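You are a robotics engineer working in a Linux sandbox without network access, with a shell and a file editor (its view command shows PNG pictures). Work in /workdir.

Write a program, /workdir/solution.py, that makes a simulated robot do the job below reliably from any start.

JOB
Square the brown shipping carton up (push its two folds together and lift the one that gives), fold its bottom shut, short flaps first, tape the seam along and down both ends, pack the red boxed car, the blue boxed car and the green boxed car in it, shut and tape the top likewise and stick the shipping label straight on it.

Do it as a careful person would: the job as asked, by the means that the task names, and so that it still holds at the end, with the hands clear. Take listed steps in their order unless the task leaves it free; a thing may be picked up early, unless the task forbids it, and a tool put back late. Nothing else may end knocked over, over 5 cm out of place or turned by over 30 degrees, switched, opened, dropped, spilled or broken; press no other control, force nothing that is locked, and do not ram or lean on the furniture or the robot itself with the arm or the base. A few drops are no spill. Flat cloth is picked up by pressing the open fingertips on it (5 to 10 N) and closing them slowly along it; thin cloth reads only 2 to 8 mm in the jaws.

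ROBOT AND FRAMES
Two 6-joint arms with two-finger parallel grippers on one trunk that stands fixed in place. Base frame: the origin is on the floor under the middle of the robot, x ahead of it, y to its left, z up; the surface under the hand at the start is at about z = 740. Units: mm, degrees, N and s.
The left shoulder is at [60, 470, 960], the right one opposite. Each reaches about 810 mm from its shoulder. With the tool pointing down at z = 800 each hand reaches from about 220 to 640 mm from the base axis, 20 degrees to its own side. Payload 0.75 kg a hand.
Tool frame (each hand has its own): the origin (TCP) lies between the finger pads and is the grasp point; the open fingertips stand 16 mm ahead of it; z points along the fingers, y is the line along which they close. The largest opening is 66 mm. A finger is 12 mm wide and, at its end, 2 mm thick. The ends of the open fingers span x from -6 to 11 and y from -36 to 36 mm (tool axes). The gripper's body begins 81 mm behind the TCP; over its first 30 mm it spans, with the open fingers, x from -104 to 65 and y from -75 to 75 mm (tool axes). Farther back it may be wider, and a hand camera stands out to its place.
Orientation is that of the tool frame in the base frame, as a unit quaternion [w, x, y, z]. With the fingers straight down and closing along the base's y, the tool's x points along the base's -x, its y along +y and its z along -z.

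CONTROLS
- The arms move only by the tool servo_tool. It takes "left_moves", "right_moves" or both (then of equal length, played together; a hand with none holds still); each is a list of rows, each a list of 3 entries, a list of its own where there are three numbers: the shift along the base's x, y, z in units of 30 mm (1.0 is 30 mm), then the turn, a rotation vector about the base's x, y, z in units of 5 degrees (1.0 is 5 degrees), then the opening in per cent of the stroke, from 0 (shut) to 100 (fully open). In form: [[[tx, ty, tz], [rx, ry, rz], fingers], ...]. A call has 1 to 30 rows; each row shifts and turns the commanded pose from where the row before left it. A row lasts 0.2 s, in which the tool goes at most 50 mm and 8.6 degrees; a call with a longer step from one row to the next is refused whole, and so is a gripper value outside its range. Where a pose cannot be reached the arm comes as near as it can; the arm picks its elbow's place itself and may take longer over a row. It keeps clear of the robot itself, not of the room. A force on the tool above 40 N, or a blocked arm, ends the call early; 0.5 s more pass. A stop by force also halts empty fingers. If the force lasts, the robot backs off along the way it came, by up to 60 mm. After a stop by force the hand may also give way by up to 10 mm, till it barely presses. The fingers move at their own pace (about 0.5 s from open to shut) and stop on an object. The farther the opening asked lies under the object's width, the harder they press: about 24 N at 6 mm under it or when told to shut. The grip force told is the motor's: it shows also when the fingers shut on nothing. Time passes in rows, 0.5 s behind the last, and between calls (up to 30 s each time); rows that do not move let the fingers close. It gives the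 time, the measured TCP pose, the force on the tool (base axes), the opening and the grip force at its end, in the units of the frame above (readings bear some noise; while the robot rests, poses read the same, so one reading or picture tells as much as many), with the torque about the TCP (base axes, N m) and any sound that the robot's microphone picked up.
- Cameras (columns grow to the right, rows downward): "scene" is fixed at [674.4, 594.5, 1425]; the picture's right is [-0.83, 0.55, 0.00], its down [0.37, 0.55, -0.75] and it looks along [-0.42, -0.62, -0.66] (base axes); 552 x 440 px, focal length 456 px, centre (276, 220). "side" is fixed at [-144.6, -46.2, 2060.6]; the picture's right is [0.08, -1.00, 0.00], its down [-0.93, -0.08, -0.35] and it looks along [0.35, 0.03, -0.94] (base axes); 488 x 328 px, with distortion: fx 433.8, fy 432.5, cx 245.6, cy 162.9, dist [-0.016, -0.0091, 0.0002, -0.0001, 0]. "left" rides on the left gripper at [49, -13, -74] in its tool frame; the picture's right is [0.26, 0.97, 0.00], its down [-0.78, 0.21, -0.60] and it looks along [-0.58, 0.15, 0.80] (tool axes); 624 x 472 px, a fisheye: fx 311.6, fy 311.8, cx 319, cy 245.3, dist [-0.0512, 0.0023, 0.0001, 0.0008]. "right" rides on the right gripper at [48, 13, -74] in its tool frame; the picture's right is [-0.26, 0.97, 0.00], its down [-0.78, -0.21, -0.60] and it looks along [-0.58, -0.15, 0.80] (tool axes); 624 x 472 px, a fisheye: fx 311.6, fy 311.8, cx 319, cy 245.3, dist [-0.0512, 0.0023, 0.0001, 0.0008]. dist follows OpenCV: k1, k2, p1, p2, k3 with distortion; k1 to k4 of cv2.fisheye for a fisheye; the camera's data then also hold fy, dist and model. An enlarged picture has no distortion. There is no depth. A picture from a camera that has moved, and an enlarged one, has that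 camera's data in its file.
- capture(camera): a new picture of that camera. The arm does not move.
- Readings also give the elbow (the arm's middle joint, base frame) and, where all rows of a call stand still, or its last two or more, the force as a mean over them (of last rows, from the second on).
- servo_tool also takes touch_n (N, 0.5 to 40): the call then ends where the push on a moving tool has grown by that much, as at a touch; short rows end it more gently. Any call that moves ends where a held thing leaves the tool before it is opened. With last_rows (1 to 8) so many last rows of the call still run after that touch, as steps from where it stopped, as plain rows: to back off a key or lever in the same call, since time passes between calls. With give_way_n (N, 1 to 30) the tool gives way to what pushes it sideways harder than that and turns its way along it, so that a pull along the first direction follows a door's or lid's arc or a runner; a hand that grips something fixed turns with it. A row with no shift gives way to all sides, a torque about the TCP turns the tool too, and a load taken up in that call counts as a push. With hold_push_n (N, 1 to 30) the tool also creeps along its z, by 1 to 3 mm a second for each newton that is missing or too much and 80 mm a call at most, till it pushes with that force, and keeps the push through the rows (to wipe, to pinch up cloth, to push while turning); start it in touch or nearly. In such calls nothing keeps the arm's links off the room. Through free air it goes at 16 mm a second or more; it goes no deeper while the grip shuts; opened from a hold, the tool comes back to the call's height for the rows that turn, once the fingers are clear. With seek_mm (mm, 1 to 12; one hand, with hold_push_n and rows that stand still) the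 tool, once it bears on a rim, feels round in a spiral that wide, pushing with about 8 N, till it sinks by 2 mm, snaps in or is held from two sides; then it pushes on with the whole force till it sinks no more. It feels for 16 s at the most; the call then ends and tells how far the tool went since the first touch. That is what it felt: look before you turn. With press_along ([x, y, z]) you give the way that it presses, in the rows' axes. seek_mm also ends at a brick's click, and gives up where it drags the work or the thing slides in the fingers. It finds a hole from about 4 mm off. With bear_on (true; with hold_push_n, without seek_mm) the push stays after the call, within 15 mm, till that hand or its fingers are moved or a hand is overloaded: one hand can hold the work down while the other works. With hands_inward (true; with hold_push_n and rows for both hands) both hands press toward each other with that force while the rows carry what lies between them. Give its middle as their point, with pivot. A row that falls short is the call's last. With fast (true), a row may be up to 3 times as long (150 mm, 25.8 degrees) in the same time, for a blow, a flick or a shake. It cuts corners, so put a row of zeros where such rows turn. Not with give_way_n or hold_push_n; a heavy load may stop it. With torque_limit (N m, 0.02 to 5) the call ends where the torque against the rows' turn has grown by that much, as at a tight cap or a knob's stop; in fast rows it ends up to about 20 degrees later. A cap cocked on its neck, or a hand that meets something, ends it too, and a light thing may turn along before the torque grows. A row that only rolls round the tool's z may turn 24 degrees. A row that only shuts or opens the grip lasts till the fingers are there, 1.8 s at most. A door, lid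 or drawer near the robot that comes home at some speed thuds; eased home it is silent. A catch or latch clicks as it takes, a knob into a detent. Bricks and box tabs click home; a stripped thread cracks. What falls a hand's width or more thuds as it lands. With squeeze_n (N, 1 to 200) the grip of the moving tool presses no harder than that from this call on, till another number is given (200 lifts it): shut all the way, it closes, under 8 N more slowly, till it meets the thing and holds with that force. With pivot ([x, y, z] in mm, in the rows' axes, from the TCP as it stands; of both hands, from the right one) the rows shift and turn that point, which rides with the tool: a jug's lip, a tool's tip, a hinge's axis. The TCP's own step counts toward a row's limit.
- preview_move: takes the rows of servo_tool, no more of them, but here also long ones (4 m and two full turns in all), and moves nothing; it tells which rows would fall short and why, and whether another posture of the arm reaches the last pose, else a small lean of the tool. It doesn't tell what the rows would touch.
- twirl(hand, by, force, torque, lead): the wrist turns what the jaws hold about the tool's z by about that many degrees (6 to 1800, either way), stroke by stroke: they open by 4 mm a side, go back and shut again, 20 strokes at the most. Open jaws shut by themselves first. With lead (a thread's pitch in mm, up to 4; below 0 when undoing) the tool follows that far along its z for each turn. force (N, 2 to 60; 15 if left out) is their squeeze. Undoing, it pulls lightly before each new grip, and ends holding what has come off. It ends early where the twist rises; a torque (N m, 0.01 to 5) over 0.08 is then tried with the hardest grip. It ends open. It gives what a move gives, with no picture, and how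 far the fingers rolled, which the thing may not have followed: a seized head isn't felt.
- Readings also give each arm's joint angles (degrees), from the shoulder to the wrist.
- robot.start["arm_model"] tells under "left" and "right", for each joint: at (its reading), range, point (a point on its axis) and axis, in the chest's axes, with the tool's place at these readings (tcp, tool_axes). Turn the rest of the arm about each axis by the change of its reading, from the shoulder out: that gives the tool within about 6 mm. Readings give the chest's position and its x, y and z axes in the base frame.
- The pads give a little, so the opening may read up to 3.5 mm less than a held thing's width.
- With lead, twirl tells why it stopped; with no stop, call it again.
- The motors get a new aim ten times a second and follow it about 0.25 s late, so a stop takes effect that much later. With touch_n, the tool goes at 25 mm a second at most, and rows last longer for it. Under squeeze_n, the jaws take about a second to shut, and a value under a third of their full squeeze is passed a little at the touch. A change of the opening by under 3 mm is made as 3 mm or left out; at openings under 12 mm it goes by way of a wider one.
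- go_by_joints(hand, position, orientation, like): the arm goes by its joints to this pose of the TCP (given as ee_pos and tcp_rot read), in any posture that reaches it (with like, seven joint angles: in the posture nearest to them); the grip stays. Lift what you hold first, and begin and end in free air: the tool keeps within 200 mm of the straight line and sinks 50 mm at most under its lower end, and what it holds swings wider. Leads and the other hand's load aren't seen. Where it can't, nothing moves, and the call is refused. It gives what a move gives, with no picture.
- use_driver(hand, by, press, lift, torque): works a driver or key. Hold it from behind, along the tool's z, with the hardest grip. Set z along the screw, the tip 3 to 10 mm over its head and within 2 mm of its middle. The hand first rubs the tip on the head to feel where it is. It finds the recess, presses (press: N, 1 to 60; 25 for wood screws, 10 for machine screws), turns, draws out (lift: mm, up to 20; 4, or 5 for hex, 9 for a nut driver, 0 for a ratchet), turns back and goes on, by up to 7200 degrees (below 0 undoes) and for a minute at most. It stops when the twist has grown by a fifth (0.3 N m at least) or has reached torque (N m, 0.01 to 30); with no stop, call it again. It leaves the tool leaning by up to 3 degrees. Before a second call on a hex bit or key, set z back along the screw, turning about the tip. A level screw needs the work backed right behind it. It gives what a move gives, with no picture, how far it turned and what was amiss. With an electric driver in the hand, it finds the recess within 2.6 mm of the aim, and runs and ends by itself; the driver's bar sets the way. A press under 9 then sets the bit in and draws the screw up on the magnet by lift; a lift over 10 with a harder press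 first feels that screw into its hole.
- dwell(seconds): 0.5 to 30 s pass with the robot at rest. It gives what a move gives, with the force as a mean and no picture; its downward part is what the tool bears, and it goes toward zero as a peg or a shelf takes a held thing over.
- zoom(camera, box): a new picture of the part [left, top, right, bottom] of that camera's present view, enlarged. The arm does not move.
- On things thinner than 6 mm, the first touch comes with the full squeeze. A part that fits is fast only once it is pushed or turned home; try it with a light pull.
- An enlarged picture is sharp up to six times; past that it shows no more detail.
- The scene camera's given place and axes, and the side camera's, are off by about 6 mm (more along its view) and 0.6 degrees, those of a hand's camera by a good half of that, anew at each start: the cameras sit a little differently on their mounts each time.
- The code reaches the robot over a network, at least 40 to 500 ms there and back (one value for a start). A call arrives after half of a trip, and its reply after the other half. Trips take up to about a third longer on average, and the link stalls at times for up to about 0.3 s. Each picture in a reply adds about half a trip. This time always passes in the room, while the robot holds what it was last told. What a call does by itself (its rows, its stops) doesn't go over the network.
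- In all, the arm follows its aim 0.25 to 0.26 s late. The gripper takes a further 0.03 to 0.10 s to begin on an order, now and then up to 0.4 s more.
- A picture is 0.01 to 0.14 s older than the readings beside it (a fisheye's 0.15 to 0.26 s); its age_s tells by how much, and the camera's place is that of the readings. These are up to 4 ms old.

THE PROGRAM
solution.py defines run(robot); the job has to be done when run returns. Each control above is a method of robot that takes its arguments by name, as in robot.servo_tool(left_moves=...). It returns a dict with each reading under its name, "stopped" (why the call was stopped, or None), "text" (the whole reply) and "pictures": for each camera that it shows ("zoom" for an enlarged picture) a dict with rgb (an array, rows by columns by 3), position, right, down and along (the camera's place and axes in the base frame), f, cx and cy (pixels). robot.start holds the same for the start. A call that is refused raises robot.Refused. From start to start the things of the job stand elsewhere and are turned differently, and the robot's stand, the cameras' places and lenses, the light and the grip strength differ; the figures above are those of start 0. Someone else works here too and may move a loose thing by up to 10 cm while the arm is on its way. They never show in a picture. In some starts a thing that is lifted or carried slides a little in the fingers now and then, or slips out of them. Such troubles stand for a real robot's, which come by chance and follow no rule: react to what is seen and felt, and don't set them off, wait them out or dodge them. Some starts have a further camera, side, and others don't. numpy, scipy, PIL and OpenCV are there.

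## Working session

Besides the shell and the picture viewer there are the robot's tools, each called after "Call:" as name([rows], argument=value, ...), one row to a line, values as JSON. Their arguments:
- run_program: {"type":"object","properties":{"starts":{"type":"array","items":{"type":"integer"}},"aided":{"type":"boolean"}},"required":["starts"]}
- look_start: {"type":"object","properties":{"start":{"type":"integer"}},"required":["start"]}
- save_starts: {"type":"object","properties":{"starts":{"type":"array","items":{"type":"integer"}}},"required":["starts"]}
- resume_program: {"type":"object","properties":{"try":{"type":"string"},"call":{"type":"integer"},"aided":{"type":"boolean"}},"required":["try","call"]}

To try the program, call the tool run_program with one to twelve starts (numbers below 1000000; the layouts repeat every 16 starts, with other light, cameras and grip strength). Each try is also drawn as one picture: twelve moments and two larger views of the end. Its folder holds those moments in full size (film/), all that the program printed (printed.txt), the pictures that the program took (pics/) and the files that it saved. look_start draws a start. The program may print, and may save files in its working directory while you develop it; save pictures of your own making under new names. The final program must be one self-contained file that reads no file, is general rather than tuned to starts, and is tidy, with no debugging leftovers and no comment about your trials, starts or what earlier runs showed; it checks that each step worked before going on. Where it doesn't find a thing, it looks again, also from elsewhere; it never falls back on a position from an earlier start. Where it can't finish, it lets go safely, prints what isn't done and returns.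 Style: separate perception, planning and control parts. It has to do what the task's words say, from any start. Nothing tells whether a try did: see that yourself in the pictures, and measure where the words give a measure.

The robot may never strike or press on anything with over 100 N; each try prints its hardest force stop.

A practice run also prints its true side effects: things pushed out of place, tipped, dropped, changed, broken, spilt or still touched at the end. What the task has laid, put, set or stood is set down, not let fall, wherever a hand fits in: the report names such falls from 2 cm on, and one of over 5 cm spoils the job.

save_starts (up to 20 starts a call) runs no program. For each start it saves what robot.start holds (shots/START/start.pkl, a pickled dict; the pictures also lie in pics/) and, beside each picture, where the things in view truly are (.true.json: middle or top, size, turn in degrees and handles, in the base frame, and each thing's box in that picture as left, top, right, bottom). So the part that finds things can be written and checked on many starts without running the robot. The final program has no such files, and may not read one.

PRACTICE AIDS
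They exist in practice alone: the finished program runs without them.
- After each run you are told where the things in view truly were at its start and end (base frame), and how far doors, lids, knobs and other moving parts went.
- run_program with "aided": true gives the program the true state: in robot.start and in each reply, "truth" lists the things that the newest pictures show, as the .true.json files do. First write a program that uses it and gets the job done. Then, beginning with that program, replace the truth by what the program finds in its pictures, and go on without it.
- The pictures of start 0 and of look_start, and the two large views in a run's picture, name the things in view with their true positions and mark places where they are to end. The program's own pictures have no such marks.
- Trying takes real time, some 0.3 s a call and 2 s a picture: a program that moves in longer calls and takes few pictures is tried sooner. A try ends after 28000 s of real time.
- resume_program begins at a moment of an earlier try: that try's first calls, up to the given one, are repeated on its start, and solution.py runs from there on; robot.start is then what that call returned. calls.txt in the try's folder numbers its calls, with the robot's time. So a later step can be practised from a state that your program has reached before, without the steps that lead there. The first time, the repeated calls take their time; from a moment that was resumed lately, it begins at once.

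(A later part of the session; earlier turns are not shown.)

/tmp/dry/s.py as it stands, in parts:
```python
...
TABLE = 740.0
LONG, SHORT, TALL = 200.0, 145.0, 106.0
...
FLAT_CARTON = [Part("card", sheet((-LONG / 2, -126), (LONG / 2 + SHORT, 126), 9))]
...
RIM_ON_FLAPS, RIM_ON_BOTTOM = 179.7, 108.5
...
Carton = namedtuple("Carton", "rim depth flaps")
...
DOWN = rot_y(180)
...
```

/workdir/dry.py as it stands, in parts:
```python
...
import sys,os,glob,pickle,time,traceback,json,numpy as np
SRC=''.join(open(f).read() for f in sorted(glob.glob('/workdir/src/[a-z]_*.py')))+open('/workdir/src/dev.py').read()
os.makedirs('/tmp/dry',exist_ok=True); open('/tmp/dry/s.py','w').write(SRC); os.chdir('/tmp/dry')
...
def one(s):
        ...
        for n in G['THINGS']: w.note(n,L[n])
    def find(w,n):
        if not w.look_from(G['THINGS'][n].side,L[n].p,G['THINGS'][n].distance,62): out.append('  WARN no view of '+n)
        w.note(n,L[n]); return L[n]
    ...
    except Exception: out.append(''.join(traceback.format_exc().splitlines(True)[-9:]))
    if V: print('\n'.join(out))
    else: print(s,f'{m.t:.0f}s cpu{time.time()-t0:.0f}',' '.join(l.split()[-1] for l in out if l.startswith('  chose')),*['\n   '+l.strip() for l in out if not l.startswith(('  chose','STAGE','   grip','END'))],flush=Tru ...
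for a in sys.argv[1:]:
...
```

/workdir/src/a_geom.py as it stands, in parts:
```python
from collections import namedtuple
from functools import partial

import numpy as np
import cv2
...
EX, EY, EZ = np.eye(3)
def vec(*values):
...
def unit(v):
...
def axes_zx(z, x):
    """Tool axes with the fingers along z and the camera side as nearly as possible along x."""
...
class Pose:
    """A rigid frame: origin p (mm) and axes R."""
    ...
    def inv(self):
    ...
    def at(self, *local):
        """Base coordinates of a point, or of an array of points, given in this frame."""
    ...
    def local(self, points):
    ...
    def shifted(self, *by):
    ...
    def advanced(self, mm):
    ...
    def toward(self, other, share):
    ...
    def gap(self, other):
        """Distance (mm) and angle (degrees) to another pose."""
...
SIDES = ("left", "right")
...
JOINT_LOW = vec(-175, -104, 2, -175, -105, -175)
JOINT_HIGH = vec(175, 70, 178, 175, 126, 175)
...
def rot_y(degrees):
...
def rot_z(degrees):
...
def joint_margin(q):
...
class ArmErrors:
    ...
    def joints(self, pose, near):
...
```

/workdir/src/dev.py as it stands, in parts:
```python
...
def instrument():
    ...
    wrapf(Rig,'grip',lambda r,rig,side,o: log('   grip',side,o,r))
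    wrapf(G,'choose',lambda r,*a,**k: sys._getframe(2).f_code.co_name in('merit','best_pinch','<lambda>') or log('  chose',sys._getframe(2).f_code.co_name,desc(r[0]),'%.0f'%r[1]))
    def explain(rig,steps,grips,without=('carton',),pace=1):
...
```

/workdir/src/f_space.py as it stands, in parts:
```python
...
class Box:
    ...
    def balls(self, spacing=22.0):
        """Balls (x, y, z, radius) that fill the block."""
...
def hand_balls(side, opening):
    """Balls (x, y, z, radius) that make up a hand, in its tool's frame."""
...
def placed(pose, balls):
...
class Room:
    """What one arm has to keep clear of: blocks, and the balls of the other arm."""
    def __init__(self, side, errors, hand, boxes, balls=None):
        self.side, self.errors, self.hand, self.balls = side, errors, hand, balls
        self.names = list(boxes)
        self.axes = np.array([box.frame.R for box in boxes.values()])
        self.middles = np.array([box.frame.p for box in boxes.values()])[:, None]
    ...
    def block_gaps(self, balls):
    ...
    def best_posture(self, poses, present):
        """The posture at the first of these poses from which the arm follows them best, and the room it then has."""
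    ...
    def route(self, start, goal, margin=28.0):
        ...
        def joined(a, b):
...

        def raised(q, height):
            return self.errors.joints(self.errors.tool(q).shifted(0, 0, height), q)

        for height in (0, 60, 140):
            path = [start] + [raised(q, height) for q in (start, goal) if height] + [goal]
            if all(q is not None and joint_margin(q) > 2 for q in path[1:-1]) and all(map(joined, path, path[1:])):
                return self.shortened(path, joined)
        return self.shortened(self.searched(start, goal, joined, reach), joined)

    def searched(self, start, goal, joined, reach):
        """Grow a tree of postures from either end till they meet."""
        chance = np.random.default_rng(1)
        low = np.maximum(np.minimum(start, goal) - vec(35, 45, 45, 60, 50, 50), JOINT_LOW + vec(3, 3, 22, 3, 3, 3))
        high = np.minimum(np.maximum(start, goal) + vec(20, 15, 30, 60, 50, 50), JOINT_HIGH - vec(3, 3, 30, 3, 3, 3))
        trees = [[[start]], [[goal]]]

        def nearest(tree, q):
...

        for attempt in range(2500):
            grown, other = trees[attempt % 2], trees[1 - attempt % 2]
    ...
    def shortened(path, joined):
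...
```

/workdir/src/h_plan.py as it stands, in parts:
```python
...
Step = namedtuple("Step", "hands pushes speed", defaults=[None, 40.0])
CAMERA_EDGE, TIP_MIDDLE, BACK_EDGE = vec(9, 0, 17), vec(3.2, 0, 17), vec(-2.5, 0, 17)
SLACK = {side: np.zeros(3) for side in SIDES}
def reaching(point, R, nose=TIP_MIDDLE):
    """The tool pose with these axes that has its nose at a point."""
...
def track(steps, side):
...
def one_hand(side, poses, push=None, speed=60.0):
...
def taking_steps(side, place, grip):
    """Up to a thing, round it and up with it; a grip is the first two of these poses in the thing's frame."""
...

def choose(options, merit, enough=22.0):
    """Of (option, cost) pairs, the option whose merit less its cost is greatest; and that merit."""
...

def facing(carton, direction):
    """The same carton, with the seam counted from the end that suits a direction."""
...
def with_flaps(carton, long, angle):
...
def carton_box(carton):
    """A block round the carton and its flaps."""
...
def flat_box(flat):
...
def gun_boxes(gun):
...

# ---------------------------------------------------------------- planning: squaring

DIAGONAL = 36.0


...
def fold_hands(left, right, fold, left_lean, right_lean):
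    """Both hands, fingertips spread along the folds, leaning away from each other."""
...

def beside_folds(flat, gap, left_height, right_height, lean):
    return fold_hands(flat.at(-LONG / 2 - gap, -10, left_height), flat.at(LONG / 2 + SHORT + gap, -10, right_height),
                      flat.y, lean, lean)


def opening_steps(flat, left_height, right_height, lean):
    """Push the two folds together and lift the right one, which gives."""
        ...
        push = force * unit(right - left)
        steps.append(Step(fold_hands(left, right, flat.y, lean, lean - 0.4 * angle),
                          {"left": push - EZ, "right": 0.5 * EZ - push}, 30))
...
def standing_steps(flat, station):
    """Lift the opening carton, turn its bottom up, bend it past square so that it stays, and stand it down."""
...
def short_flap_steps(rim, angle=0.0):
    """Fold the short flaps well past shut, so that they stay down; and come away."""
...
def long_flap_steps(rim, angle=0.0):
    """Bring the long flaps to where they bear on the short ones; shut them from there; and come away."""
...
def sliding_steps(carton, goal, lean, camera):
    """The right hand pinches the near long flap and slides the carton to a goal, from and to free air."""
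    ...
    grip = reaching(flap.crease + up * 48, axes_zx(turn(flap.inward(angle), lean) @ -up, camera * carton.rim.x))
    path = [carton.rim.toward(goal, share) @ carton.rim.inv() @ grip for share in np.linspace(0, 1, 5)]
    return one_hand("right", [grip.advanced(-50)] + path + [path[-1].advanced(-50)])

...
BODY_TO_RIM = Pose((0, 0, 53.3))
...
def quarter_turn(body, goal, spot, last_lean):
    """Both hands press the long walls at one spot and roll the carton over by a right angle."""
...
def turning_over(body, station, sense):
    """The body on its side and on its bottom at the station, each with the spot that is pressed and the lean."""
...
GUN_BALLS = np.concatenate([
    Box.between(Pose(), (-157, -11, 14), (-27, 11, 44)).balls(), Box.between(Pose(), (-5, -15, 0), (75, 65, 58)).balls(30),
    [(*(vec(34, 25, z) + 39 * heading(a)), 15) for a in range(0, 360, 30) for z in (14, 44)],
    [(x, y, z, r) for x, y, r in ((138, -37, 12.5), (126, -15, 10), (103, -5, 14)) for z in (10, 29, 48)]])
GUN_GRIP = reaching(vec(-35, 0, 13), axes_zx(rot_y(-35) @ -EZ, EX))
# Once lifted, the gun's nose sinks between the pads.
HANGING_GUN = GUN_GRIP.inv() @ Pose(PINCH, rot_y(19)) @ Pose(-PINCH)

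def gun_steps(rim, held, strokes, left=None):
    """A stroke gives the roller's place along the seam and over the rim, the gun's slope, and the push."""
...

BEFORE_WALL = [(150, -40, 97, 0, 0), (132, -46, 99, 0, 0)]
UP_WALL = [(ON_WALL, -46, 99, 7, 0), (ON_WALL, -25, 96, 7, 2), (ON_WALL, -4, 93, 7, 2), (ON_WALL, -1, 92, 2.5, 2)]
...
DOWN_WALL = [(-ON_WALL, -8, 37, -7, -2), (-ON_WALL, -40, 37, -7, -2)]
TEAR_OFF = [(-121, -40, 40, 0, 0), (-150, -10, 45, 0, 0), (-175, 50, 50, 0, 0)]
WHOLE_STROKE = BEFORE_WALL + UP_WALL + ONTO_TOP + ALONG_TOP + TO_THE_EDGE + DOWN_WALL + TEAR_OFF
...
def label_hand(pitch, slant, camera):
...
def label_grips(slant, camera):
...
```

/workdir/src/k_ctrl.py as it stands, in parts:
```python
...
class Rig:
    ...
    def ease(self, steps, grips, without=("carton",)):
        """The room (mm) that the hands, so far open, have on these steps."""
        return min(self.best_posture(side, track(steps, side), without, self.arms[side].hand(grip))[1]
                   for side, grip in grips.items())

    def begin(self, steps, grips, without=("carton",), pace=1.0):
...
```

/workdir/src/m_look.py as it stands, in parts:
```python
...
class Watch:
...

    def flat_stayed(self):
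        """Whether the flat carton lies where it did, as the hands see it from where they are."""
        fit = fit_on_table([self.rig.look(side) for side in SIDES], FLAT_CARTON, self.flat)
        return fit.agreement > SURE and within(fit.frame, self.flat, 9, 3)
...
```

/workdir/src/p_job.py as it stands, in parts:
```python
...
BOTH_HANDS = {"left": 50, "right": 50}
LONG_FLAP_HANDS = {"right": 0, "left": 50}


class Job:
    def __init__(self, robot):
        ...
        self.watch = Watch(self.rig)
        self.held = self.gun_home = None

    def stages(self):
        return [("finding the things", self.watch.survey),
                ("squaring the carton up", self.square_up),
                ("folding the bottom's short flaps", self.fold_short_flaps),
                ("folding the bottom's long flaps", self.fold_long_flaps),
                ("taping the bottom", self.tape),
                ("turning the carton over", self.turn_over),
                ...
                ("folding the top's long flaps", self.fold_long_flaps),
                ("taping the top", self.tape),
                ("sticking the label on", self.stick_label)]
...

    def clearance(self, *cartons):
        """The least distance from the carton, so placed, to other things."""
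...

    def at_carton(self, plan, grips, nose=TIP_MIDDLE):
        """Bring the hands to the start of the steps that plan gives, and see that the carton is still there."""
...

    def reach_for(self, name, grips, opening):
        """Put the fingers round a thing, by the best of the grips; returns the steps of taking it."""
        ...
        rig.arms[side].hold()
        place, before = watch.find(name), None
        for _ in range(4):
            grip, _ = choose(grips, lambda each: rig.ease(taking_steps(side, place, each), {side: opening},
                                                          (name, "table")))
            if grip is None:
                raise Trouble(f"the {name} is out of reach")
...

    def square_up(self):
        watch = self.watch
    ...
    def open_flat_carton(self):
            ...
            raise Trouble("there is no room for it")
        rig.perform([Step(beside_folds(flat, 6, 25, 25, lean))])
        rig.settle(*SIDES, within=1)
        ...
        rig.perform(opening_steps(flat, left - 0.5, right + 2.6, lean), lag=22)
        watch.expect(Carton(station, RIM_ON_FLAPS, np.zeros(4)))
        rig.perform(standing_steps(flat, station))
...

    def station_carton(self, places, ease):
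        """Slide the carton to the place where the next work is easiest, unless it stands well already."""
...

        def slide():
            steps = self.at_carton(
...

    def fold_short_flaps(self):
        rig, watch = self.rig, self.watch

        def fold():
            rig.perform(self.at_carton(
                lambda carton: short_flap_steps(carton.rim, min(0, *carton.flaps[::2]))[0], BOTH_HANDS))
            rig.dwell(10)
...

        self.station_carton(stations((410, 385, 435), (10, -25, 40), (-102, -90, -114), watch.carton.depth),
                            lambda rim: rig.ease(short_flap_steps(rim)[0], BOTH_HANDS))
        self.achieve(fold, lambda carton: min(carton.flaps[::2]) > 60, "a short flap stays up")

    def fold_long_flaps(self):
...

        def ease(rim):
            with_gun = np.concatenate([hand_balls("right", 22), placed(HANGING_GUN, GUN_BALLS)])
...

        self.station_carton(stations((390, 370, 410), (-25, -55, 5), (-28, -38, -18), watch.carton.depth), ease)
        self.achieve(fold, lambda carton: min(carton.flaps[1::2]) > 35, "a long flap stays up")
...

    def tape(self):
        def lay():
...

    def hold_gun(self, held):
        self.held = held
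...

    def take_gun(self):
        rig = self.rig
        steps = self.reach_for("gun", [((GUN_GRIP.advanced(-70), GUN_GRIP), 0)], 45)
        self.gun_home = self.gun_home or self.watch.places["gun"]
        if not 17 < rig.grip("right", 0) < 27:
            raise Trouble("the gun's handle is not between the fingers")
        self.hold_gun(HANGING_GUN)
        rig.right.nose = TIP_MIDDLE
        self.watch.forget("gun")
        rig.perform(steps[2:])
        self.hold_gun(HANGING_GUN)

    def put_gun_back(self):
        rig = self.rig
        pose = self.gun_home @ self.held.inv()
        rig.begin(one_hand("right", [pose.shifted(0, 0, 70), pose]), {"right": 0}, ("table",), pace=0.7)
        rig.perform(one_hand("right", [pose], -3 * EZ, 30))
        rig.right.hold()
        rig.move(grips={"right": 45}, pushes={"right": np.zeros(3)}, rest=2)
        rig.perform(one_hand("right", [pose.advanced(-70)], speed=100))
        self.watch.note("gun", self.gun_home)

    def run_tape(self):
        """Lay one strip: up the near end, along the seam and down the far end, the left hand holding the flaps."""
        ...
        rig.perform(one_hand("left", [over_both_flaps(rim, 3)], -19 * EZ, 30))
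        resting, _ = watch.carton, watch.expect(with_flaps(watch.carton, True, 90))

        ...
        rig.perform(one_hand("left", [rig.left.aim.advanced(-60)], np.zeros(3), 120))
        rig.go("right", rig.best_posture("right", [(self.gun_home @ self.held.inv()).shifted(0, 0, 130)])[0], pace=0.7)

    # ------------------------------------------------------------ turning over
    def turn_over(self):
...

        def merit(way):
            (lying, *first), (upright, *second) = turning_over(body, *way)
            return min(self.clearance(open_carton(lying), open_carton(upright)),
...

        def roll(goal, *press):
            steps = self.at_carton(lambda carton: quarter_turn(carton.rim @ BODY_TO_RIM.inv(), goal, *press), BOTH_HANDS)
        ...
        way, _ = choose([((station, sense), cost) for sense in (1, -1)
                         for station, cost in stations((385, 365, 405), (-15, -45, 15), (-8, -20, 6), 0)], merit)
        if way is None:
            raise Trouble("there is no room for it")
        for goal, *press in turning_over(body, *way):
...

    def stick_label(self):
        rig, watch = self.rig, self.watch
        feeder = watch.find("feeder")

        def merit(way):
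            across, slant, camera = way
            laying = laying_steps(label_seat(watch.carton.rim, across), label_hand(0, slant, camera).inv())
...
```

```bash
cd /workdir && python3 - <<'E'
p='src/h_plan.py'; s=open(p).read()
a=s.index('def choose('); b=s.index('def facing(')
s=s[:a]+'''def choose(options, rate, enough=20.0):
    """Of (option, cost) pairs, the option whose least rating, less its cost, is greatest; and that rating."""
    best, most = (None, -np.inf), -60.0
    for option, cost in sorted(options, key=lambda pair: pair[1]):
        least, ratings = enough, iter(rate(option))
        while least - cost > most:
            rating = next(ratings, None)
            if rating is None:
                best, most = (option, least), least - cost
            else:
                least = min(least, rating)
    return best


def stations(xs, ys, yaws, height, usual=None):
    """Level frames to choose from, with a cost for straying from the usual one, or from the first."""
    frames = [Pose((x, y, TABLE + height), rot_z(yaw)) for x in xs for y in ys for yaw in yaws]
    return [(frame, vec(*frame.gap(usual or frames[0])) @ (1 / 25, 1 / 6)) for frame in frames]


def between(start, goal, count):
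    return [start.toward(goal, share) for share in np.linspace(0, 1, count)]


'''+s[b:]
s=s.replace('''    path = [carton.rim.toward(goal, share) @ carton.rim.inv() @ grip for share in np.linspace(0, 1, 5)]
''','''    path = [rim @ carton.rim.inv() @ grip for rim in between(carton.rim, goal, 5)]
''')
s=s.replace('''# ---------------------------------------------------------------- planning: squaring

DIAGONAL = 36.0
''','''DRAGS = [((side, roll), 0.0) for side in SIDES for roll in range(0, 360, 45)]


def dragging_steps(start, goal, side, roll):
    """One hand presses its spread fingertips on a level face, at the start frame, and drags that to the goal."""
    path = [frame @ reaching(np.zeros(3), rot_z(roll) @ DOWN) for frame in between(start, goal, 4)]
    friction = 2.0 * (goal.p - start.p) / max(goal.gap(start)[0], 20)
    return (one_hand(side, [path[0].advanced(-45), path[0]], np.zeros(3), 40) + one_hand(side, path[:1], -7 * EZ)
            + one_hand(side, path[1:], friction - 7 * EZ, 50) + one_hand(side, path[-1:], -7 * EZ)
            + one_hand(side, [path[-1], path[-1].advanced(-45)], np.zeros(3)))


# ---------------------------------------------------------------- planning: squaring

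DIAGONAL, FOLD_LEAN = 36.0, 12.0
FLAT_TO_MIDDLE = Pose((SHORT / 2, 0, 9))
''')
s=s.replace('''def beside_folds(flat, gap, left_height, right_height, lean):
    return fold_hands(flat.at(-LONG / 2 - gap, -10, left_height), flat.at(LONG / 2 + SHORT + gap, -10, right_height),
                      flat.y, lean, lean)


def opening_steps(flat, left_height, right_height, lean):''','''def beside_folds(flat, gap, left_height, right_height):
    return fold_hands(flat.at(-LONG / 2 - gap, -10, left_height), flat.at(LONG / 2 + SHORT + gap, -10, right_height),
                      flat.y, FOLD_LEAN, FOLD_LEAN)


def opening_steps(flat, left_height=2.0, right_height=6.0):''')
s=s.replace("left_height, right_height, lean)","left_height, right_height)")
s=s.replace("fold_hands(left, right, flat.y, lean, lean - 0.4 * angle)","fold_hands(left, right, flat.y, FOLD_LEAN - 0.2 * angle, FOLD_LEAN)")
s=s.replace('''GUN_GRIP = reaching(vec(-35, 0, 13), axes_zx(rot_y(-35) @ -EZ, EX))
''','''GUN_GRIP = reaching(vec(-35, 0, 13), axes_zx(rot_y(-35) @ -EZ, EX))
GUN_TAKING = (GUN_GRIP.shifted(0, 0, 60), GUN_GRIP)
''')
s=s.replace("BEFORE_WALL = [(150, -40, 97, 0, 0), (132, -46, 99, 0, 0)]","BEFORE_WALL = [(140, -10, 97, 0, 0), (132, -46, 99, 0, 0)]")
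s=s.replace("TEAR_OFF = [(-121, -40, 40, 0, 0), (-150, -10, 45, 0, 0), (-175, 50, 50, 0, 0)]","TEAR_OFF = [(-121, -40, 40, 0, 0), (-150, -15, 47, 0, 0), (-160, 25, 62, 0, 0)]")
open(p,'w').write(s)

p='src/k_ctrl.py'; s=open(p).read()
s=s.replace('''        """The room (mm) that the hands, so far open, have on these steps."""
        return min(self.best_posture(side, track(steps, side), without, self.arms[side].hand(grip))[1]
                   for side, grip in grips.items())
''','''        """The room (mm) that each hand, empty and so far open, has on these steps."""
        for side, grip in grips.items():
            yield self.best_posture(side, track(steps, side), without, hand_balls(side, grip))[1]

    def clearance(self, boxes, without):
        """The least distance from these blocks to other things."""
        return self.room("left", ("table", *without)).block_gaps(np.concatenate([box.balls(26) for box in boxes])).min()
''')
open(p,'w').write(s)

p='src/f_space.py'; s=open(p).read()
s=s.replace('''        low = np.maximum(np.minimum(start, goal) - vec(35, 45, 45, 60, 50, 50), JOINT_LOW + vec(3, 3, 22, 3, 3, 3))
        high = np.minimum(np.maximum(start, goal) + vec(20, 15, 30, 60, 50, 50), JOINT_HIGH - vec(3, 3, 30, 3, 3, 3))
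''','''        low = np.maximum(np.minimum(start, goal) - vec(35, 45, 45, 60, 50, 50), JOINT_LOW + vec(3, 3, 22, 3, 3, 3))
        high = np.minimum(np.maximum(start, goal) + vec(20, 15, 30, 60, 50, 50), JOINT_HIGH - vec(3, 3, 20, 3, 3, 3))
''')
s=s.replace('''        for height in (0, 60, 140):
            path = [start] + [raised(q, height) for q in (start, goal) if height] + [goal]
            if all(q is not None and joint_margin(q) > 2 for q in path[1:-1]) and all(map(joined, path, path[1:])):
                return self.shortened(path, joined)
        return self.shortened(self.searched(start, goal, joined, reach), joined)

    def searched(self, start, goal, joined, reach):
        """Grow a tree of postures from either end till they meet."""
        chance = np.random.default_rng(1)
''','''        return [goal] if joined(start, goal) else self.shortened(self.searched(start, goal, joined, reach), joined)

    def exits(self, joints):
        """Postures straight above and behind the tool."""
        tool = self.errors.tool(joints)
        found = [self.errors.joints(tool.shifted(way * mm), joints)
                 for mm in (60, 130) for way in (EZ, -tool.z, unit(EZ - tool.z))]
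        return [q for q in found if q is not None and joint_margin(q) > 2 and q[4] * joints[4] > 0]

    def searched(self, start, goal, joined, reach):
        """Grow a tree of postures from either end till they meet."""
        trees = [[[end]] + [[end, q] for q in self.exits(end) if joined(end, q)] for end in (start, goal)]
        for out, home in product(*trees):
            if joined(out[-1], home[-1]):
                return out + home[::-1]
        chance = np.random.default_rng(1)
''')
s=s.replace('''        def raised(q, height):
            return self.errors.joints(self.errors.tool(q).shifted(0, 0, height), q)

''','').replace("        trees = [[[start]], [[goal]]]\n","").replace("range(2500)","range(1500)")
open(p,'w').write(s)
p='src/a_geom.py'; s=open(p).read(); s=s.replace("from functools import partial\n","from functools import partial\nfrom itertools import product\n"); open(p,'w').write(s)

p='src/p_job.py'; s=open(p).read()
def rep(a,b):
    global s
    assert a in s, a
    s=s.replace(a,b)
def cut(a,b,new):
    global s
    i=s.index(a); j=s.index(b,i); s=s[:i]+new+s[j:]
rep('''                ("squaring the carton up", self.square_up),''','''                ("making room", self.make_room),
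                ("squaring the carton up", self.square_up),''')
rep('''("taping the bottom", self.tape)''','''("taping the bottom", self.tape_bottom)''')
rep('''("taping the top", self.tape)''','''("taping the top", self.tape_top)''')
rep("self.held = self.gun_home = None","self.held = self.gun_home = self.gun_stand = None")
cut('    def clearance(','    def at_carton(','''    def carton_room(self, carton, *rims):
        return self.rig.clearance([carton_box(carton._replace(rim=rim)) for rim in rims], ("carton",))

    def best_drag(self, start, goal, sides=SIDES):
        return choose([option for option in DRAGS if option[0][0] in sides], lambda way: self.rig.ease(
            dragging_steps(start, goal, *way), {way[0]: 60}, ("carton", "table")))

''')
cut('        place, before = watch.find(name), None','            if grip is None:','''        place, before = watch.find(name), None
        for _ in range(4):
            grip, _ = self.best_grip(name, place, grips, opening)
''')
rep('''    def reach_for(''','''    def best_grip(self, name, place, grips, opening):
        side = THINGS[name].side
        return choose(grips, lambda grip: self.rig.ease(taking_steps(side, place, grip), {side: opening}, (name, "table")))

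    def reach_for(''')
cut('    def square_up(','        rig.perform([Step(beside_folds(flat, 6, 25','''    def make_room(self):
        """Lay the gun aside if it is where the carton will be worked on."""
        rig, watch = self.rig, self.watch
        for name in CARS:
            watch.find(name)
        watch.find("feeder")
        work = Carton(TAPING_STATIONS[0][0], RIM_ON_FLAPS, np.zeros(4))

        def rate(stand):
            yield 2 * rig.clearance(gun_boxes(stand).values(), ("gun", "carton")) - 10
            yield 2 * rig.clearance(gun_boxes(stand).values(), ("gun", "robot", "feeder")) - 10
            yield min(np.linalg.norm(stand.at(x, 0, 0)[:2] - work.rim.p[:2]) for x in (-157, 0, 150)) - 170
            room = Room("right", rig.right.errors, hand_balls("right", 45),
                        {**rig.room("right", ("gun", "table")).boxes, "work": carton_box(work)})
            yield room.best_posture(track(taking_steps("right", stand, GUN_TAKING), "right"), rig.right.posture)[1]

        self.gun_home = watch.find("gun")
        stands = [(stand, cost + 10) for stand, cost in stations(
            range(260, 500, 35), range(-440, -290, 35), range(-170, 11, 20), 0, self.gun_home)
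            if stand.at(GUN_BALLS[:, :3])[:, 1].min() > -480]
        self.gun_stand, _ = choose(stands + [(self.gun_home, 0)], rate)
        if self.gun_stand not in (None, self.gun_home):
            self.attempt(self.take_gun)
            self.put_gun_down(self.gun_stand)

    def square_up(self):
        watch = self.watch
        for _ in range(3):
            try:
                self.place_flat_carton()
                self.open_flat_carton()
                watch.see_carton()
                if abs(watch.skew) < 8:
                    return
            except Trouble:
                self.get_clear()
            if not watch.find_flat():
                break
        raise Trouble("it does not stand square")

    def place_flat_carton(self):
        """Drag the flat carton to where both hands fit beside its folds, unless they do where it lies."""
        rig, watch = self.rig, self.watch

        def rate(middle):
            flat = middle @ FLAT_TO_MIDDLE.inv()
            if middle is not here:
                yield 5 + rig.clearance([flat_box(frame @ FLAT_TO_MIDDLE.inv()) for frame in between(here, middle, 5)[1:]],
                                        ("carton",))
            yield from rig.ease([Step(beside_folds(flat, 6, 50, 50))] + opening_steps(flat)
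                                + standing_steps(flat, FOLDING_STATIONS[0][0]), BOTH_HANDS, ("carton", "table"))
            if middle is not here:
                yield self.best_drag(here, middle)[1]

        for _ in range(3):
            here = watch.flat @ FLAT_TO_MIDDLE
            places = stations(range(320, 470, 30), range(-110, 101, 30), range(-115, -74, 10), here.p[2] - TABLE, here)
            goal, _ = choose([(place, 9 + cost / 2) for place, cost in places] + [(here, 0)], rate)
            if goal in (None, here):
                return
            (side, roll), _ = self.best_drag(here, goal)
            steps = dragging_steps(here, goal, side, roll)
            rig.arms[side].hold()
            rig.begin(steps, {side: 60}, ("carton", "table"))
            if watch.flat_stayed([side]):
                rig.perform(steps, lag=45)
                watch.note_flat(goal @ FLAT_TO_MIDDLE.inv())
            if not watch.find_flat():
                raise Trouble("the flat carton is lost")

    def open_flat_carton(self):
        rig, watch = self.rig, self.watch
        flat = watch.flat
        for arm in rig.arms.values():
            arm.nose = CAMERA_EDGE

        def rate(rim):
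            yield self.carton_room(Carton(rim, RIM_ON_FLAPS, np.zeros(4)), rim)
            yield from rig.ease(short_flap_steps(rim)[0], BOTH_HANDS)
            yield from rig.ease(standing_steps(flat, rim), BOTH_HANDS)

        station, _ = choose(FOLDING_STATIONS, rate)
        if station is None:
            raise Trouble("there is no room for it")
        rig.begin([Step(beside_folds(flat, 6, 50, 50))] + opening_steps(flat) + standing_steps(flat, station),
                  BOTH_HANDS, ("carton", "table"))
        if not watch.flat_stayed(SIDES):
            raise Trouble("the flat carton has moved")
''')
cut('        rig.perform([Step(beside_folds(flat, 6, 25','        watch.expect(Carton(station','''        rig.perform([Step(beside_folds(flat, 6, 25, 25))])
        rig.settle(*SIDES, within=1)
        rig.perform([Step(beside_folds(flat, 6, 2.5, 2.5), None, 30),
                     Step(beside_folds(flat, 6, 2.5, 2.5), {side: -6 * EZ for side in SIDES})])
        left, right = (flat.local(rig.arms[side].tip)[2] for side in SIDES)
        if max(left, right) > 9:
            raise Trouble("a hand came down on it")
        rig.perform([Step(beside_folds(flat, 6, left, right + 4), SLACK)])
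        rig.settle(*SIDES, within=0.6)
        rig.perform(opening_steps(flat, left, right + 4), lag=22)
''')
cut('    def station_carton(','        def slide(','''    def station_carton(self, places, rate_work):
        """Slide the carton to the place where the next work is easiest, unless it stands well already."""
        rig, watch = self.rig, self.watch
        watch.carton = facing(watch.carton, places[0][0].x)

        def rate(rim):
            carton = watch.carton
            if rim is not carton.rim:
                yield 8 + self.carton_room(carton, *between(carton.rim, rim, 5)[1:])
            yield from rate_work(rim)
            if rim is not carton.rim:
                yield self.best_pinch(carton, rim)[1]

        def best_place():
            lowered = [(Pose(vec(*rim.p[:2], watch.carton.rim.p[2]), rim.R), cost + 9) for rim, cost in places]
            return choose(lowered + [(watch.carton.rim, 0)], rate)[0]

''')
cut('        def slide(','    def fold_short_flaps','''        def slide(goal):
            steps = self.at_carton(
                lambda carton: sliding_steps(carton, goal, *self.best_pinch(carton, goal)[0]), {"right": 45})
            rig.perform(steps[1:2])
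            if rig.grip("right", 0) < 0.5:
                raise Trouble("the flap is not between the fingers")
            watch.expect(watch.carton._replace(rim=goal))
            rig.perform(steps[2:-1])
            rig.settle("right", within=2)
            rig.grip("right", 40)
            rig.perform(steps[-1:])

        for _ in range(3):
            place = best_place()
            if place is None:
                raise Trouble("there is no room for it")
            if place is watch.carton.rim:
                return
            rig.park("left")
            self.achieve(partial(slide, place), lambda carton: within(carton.rim, place, 40, 15), "it does not slide")

''')
cut("        self.station_carton(stations((410","        self.achieve(fold, lambda carton: min(carton.flaps[::2])",'''        self.station_carton(FOLDING_STATIONS, lambda rim: rig.ease(short_flap_steps(rim)[0], BOTH_HANDS))
''')
cut('        def ease(rim):','        def fold():\n            rig.perform(self.at_carton(\n                lambda carton: sum(','''        def rate(rim):
            with_gun = np.concatenate([hand_balls("right", 22), placed(HANGING_GUN, GUN_BALLS)])
            stroke = track(gun_steps(rim, HANGING_GUN, WHOLE_STROKE), "right")
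            yield rig.best_posture("right", stroke, ("carton", "gun"), with_gun)[1]
            yield from rig.ease(sum(long_flap_steps(rim, -20)[:2], []), LONG_FLAP_HANDS)
            room = Room("right", rig.right.errors, hand_balls("right", 45),
                        {"carton": carton_box(watch.carton._replace(rim=rim, flaps=np.full(4, 50)))})
            yield room.best_posture([watch.places["gun"] @ pose for pose in GUN_TAKING], rig.right.posture)[1]

''')
rep("self.station_carton(stations((390, 370, 410), (-25, -55, 5), (-28, -38, -18), watch.carton.depth), ease)","self.station_carton(TAPING_STATIONS, rate)")
rep('''LONG_FLAP_HANDS = {"right": 0, "left": 50}
''','''LONG_FLAP_HANDS = {"right": 0, "left": 50}
FOLDING_STATIONS = stations((405, 380, 355, 430), (10, -25, 40, -60), (-102, -90, -114), RIM_ON_FLAPS)
TAPING_STATIONS = stations((360, 345, 375, 330, 390), (-35, -55, -15, 5), (-24, -30, -18), RIM_ON_FLAPS)
''')
cut('    def tape(self):','    def hold_gun(','''    def tape_bottom(self):
        self.tape()
        self.put_gun_down(self.gun_stand)

    def tape_top(self):
        self.tape()
        self.place_shut_carton()
        self.put_gun_down(self.gun_home)

    def tape(self):
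        def lay():
            if not len(self.rig.right.burden):
                self.attempt(self.take_gun)
            self.run_tape()

        self.achieve(lay, lambda carton: min(carton.flaps[1::2]) > 80, "the tape does not hold")

''')
cut('    def take_gun(','    def run_tape(','''    def take_gun(self):
        rig = self.rig
        steps = self.reach_for("gun", [(GUN_TAKING, 0)], 45)
        if not 17 < rig.grip("right", 0) < 27:
            raise Trouble("the gun's handle is not between the fingers")
        self.watch.forget("gun")
        self.hold_gun(HANGING_GUN)
        rig.perform(steps[2:])

    def put_gun_down(self, place):
        """Set the gun down level, and let it take its own lie again as the fingers open."""
        rig = self.rig
        pose = place @ self.held.inv()
        rig.begin(one_hand("right", [pose.shifted(0, 0, 70), pose]), {"right": 0}, ("table",), pace=0.7)
        rig.right.nose = TIP_MIDDLE
        rig.perform(one_hand("right", [pose], -3 * EZ, 30))
        rig.right.hold()
        rig.move(grips={"right": 45}, pushes={"right": np.zeros(3)}, rest=2)
        rig.perform(one_hand("right", [pose.shifted(0, 0, 70)], speed=100))
        self.watch.note("gun", place)

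''')
rep('''        rig.go("right", rig.best_posture("right", [(self.gun_home @ self.held.inv()).shifted(0, 0, 130)])[0], pace=0.7)
''','''        rig.begin(one_hand("right", [(self.gun_stand @ self.held.inv()).shifted(0, 0, 170)]), {"right": 0}, pace=0.7)
''')
rep("        resting, _ = watch.carton, watch.expect(with_flaps(watch.carton, True, 90))","        watch.expect(with_flaps(watch.carton, True, 90))")
cut('        def merit(way):\n            (lying','        def roll(goal','''        def rate(way):
            (lying, *first), (upright, *second) = turning_over(body, *way)
            yield 8 + self.carton_room(watch.carton, lying @ BODY_TO_RIM, upright @ BODY_TO_RIM)
            yield from rig.ease(quarter_turn(body, lying, *first), BOTH_HANDS)
            yield from rig.ease(quarter_turn(lying, upright, *second), BOTH_HANDS)

''')
rep("(-8, -20, 6), 0)], merit)","(-8, -20, 6), 0)], rate)")
cut('        def merit(way):\n            across','        if way is None:\n            raise Trouble("it is out of reach")','''        way, _ = self.best_labelling(watch.carton.rim)
''')
rep('''        feeder = watch.find("feeder")
''','')
rep("across, slant, camera = way","across, camera = -31, way")
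rep('''    def stick_label(self):''','''    def best_labelling(self, rim):
        def rate(camera):
            yield from self.rig.ease(laying_steps(label_seat(rim, -31), label_hand(0, 0, camera).inv()), {"right": 14})
            yield self.best_grip("feeder", self.watch.places["feeder"], label_grips(0, camera), 22)[1]

        return choose([(1, 0), (-1, 0)], rate)

    def place_shut_carton(self):
        """Drag the carton to where it is easy to label and clear of the gun's place."""
        rig, watch = self.rig, self.watch

        def rate(rim):
            here = watch.carton.rim
            yield 8 + self.carton_room(watch.carton, *between(here, rim, 4)[1:])
            room = Room("right", rig.right.errors, hand_balls("right", 45),
                        {"carton": carton_box(watch.carton._replace(rim=rim))})
            yield room.best_posture([self.gun_home @ self.held.inv()], rig.right.posture)[1]
            yield self.best_labelling(rim)[1]
            yield self.best_drag(here, rim, ["left"])[1]

        def drag():
            steps = self.at_carton(lambda carton: dragging_steps(
                carton.rim.advanced(2), goal.advanced(2), *self.best_drag(carton.rim, goal, ["left"])[0]), {"left": 60})
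            watch.expect(watch.carton._replace(rim=goal))
            rig.perform(steps, lag=45)

        goal, _ = choose(stations((380, 340, 420), (60, 100, 20, 140), (-70, -55, -85), RIM_ON_BOTTOM), rate)
        if goal is None:
            raise Trouble("there is no room for it")
        self.achieve(drag, lambda carton: within(carton.rim, goal, 35, 15), "it does not slide")

    def stick_label(self):''')
rep("        across, camera = -31, way\n","        across, slant, camera = -31, 0, way\n")
open(p,'w').write(s)

p='src/f_space.py'; s=open(p).read()
rep("        self.names = list(boxes)\n","        self.boxes, self.names = boxes, list(boxes)\n"); open(p,'w').write(s)
p='src/m_look.py'; s=open(p).read()
rep("def flat_stayed(self):","def flat_stayed(self, sides):"); rep("[self.rig.look(side) for side in SIDES], FLAT_CARTON","[self.rig.look(side) for side in sides], FLAT_CARTON"); open(p,'w').write(s)
p='src/dev.py'; s=open(p).read()
rep("in('merit','best_pinch','<lambda>')","in('rate','best_pinch','<lambda>','best_drag','best_grip','best_labelling')")
open(p,'w').write(s)
p='dry.py'; s=open(p).read()
rep("    def find(w,n):\n","    Watch.find_flat=lambda w:[w.rig.park(k) for k in SIDES]\n    def find(w,n):\n        L[n]=w.places[n]\n")
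rep("' '.join(l.split()[-1] for l in out if l.startswith('  chose'))","' '.join(l.split(None,2)[2].replace(' ',':') for l in out if l.startswith('  chose'))")
rep("if V: print","out=[l for i,l in enumerate(out) if V or l not in out[:i]]; tr=[i for i,l in enumerate(out) if 'TROUBLE' in l]; out=out if V or not tr else out[:tr[0]+1]+out[-1:]\n    if V: print")
open(p,'w').write(s)
E
cat > dr.sh <<'E'
#!/bin/bash
# dr.sh a b : dry runs on two cores
m=$(( ($1+$2)/2 )); export OMP_NUM_THREADS=1 OPENBLAS_NUM_THREADS=1; python3 dry.py $1:$m > /tmp/d1.txt & python3 dry.py $m:$2 > /tmp/d2.txt; wait; cat /tmp/d1.txt /tmp/d2.txt | cut -c1-${3:-330}
E
chmod +x dr.sh; ./dr.sh 0 8
```

```text
0 662s cpu29 (295,-335,740)-70:10 (410,10,749)-75:-2 (410,10,749)-75:-1 (430,10,920)-102:2 (430,10,920)-102:20 (345,-35,920)-24:19 (345,-35,920)-24:20 [(405,15,740)-8:-1]:17 None:-inf 
   tight reach_for right -19 -18 robot step0.8 (58,23,132,-29,56,-21) 
   tight put_gun_down right -2 -1 carton step1.0 (64,40,114,-37,73,-19) 
   tight open_flat_carton left 8 10 blue car box step6.0 (38,28,121,37,20,110) 
   tight open_flat_carton right 2 2 feeder body step20.2 (18,58,68,86,95,163) 
   WARN open_flat_carton right feeder body 1 
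   tight put_gun_down right 2 2 feeder label step0.5 (64,34,115,-37,77,-22) 
   tight reach_for left -13 -12 robot step1.0 (62,24,123,-18,58,160) 
   TROUBLE 251 there is no room for it @ <module>:60 one:53 fold_short_flaps:2113 station_carton:2097 
   GAVE UP Trouble('there is no room for it')
1 141s cpu10 (365,-335,740)-50:20 (479,-5,749)-103:15 (430,10,920)-114:20 (430,10,920)-114:20 None:-inf 
   TROUBLE 64 there is no room for it @ <module>:60 one:53 fold_long_flaps:2142 station_carton:2097 
   GAVE UP Trouble('there is no room for it')
2 673s cpu22 (365,-335,740)-50:20 (410,70,749)-95:20 (410,70,749)-95:19 (405,10,920)-102:19 (405,10,920)-102:20 (345,-35,920)-24:20 [(405,-15,740)-8:-1]:18 
   TROUBLE 236 it is out of reach @ pack:2261 attempt:1880 pack_car:2284 at_carton:1923 begin:1571 
   GAVE UP Trouble('it is out of reach')
3 603s cpu22 (380,-399,740)-74:20 (320,-20,749)-95:12 (320,-20,749)-95:13 (430,10,920)-102:20 (430,10,920)-102:20 (345,-35,920)-24:19 (345,-35,920)-24:20 [(405,-15,740)-8:-1]:18 
   TROUBLE 222 the blue car is out of reach @ one:53 pack:2261 attempt:1880 pack_car:2266 reach_for:1946 
   GAVE UP Trouble('the blue car is out of reach')
4 637s cpu23 (400,-335,740)-50:20 (377,34,749)-105:9 (405,40,920)-102:20 (405,40,920)-102:20 (345,-35,920)-24:20 [(405,-15,740)6:-1]:20 None:-inf 
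   TROUBLE 242 there is no room for it @ <module>:60 one:53 fold_short_flaps:2113 station_carton:2097 
   GAVE UP Trouble('there is no room for it')
5 648s cpu21 (376,-446,740)-80:20 (440,-80,749)-115:14 (405,10,920)-102:20 (405,10,920)-102:20 (345,-35,920)-24:20 [(405,-45,740)-8:-1]:18 
   TROUBLE 228 it is out of reach @ pack:2261 attempt:1880 pack_car:2284 at_carton:1923 begin:1571 
   GAVE UP Trouble('it is out of reach')
6 653s cpu25 (365,-335,740)-50:20 (364,57,749)-71:-2 (405,-60,920)-102:20 (405,-60,920)-102:20 (345,-35,920)-24:20 [(405,-15,740)-8:-1]:18 
   TROUBLE 226 it is out of reach @ pack:2261 attempt:1880 pack_car:2284 at_carton:1923 begin:1571 
   GAVE UP Trouble('it is out of reach')
7 115s cpu9 (299,-399,740)-68:11 (487,-20,749)-98:16 (430,10,920)-114:20 (430,10,920)-114:20 None:-inf 
   TROUBLE 55 there is no room for it @ <module>:60 one:53 fold_long_flaps:2142 station_carton:2097 
   GAVE UP Trouble('there is no room for it')
```

```bash
cd /workdir; ls; wc -l src/*.py; cat mk.sh dr.sh
```

```text
H.pkl
__pycache__
cal1.py
cal2.py
cal3.py
col.py
dr.sh
dry.py
exp
fr.py
fr2.py
fr3.py
lay.py
layouts.pkl
m.png
m2.png
mk.sh
mont.py
old
pics
runs
shots
show.sh
solution.py
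src
start0
t1.py
t2.py
t3.py
t4.py
t5.py
t6.py
t7.py
tl.py
v1.py
v2.py
   242 src/a_geom.py
    76 src/b_cam.py
   208 src/c_perc.py
   205 src/d_shape.py
   132 src/dev.py
   158 src/f_space.py
    60 src/g_post.py
   390 src/h_plan.py
   321 src/k_ctrl.py
   183 src/m_look.py
   547 src/p_job.py
  2522 total
#!/bin/bash
cat src/[a-z]_*.py src/dev.py "$@" > solution.py && python3 -m py_compile solution.py
#!/bin/bash
# dr.sh a b : dry runs on two cores
m=$(( ($1+$2)/2 )); export OMP_NUM_THREADS=1 OPENBLAS_NUM_THREADS=1; python3 dry.py $1:$m > /tmp/d1.txt & python3 dry.py $m:$2 > /tmp/d2.txt; wait; cat /tmp/d1.txt /tmp/d2.txt | cut -c1-${3:-330}
```

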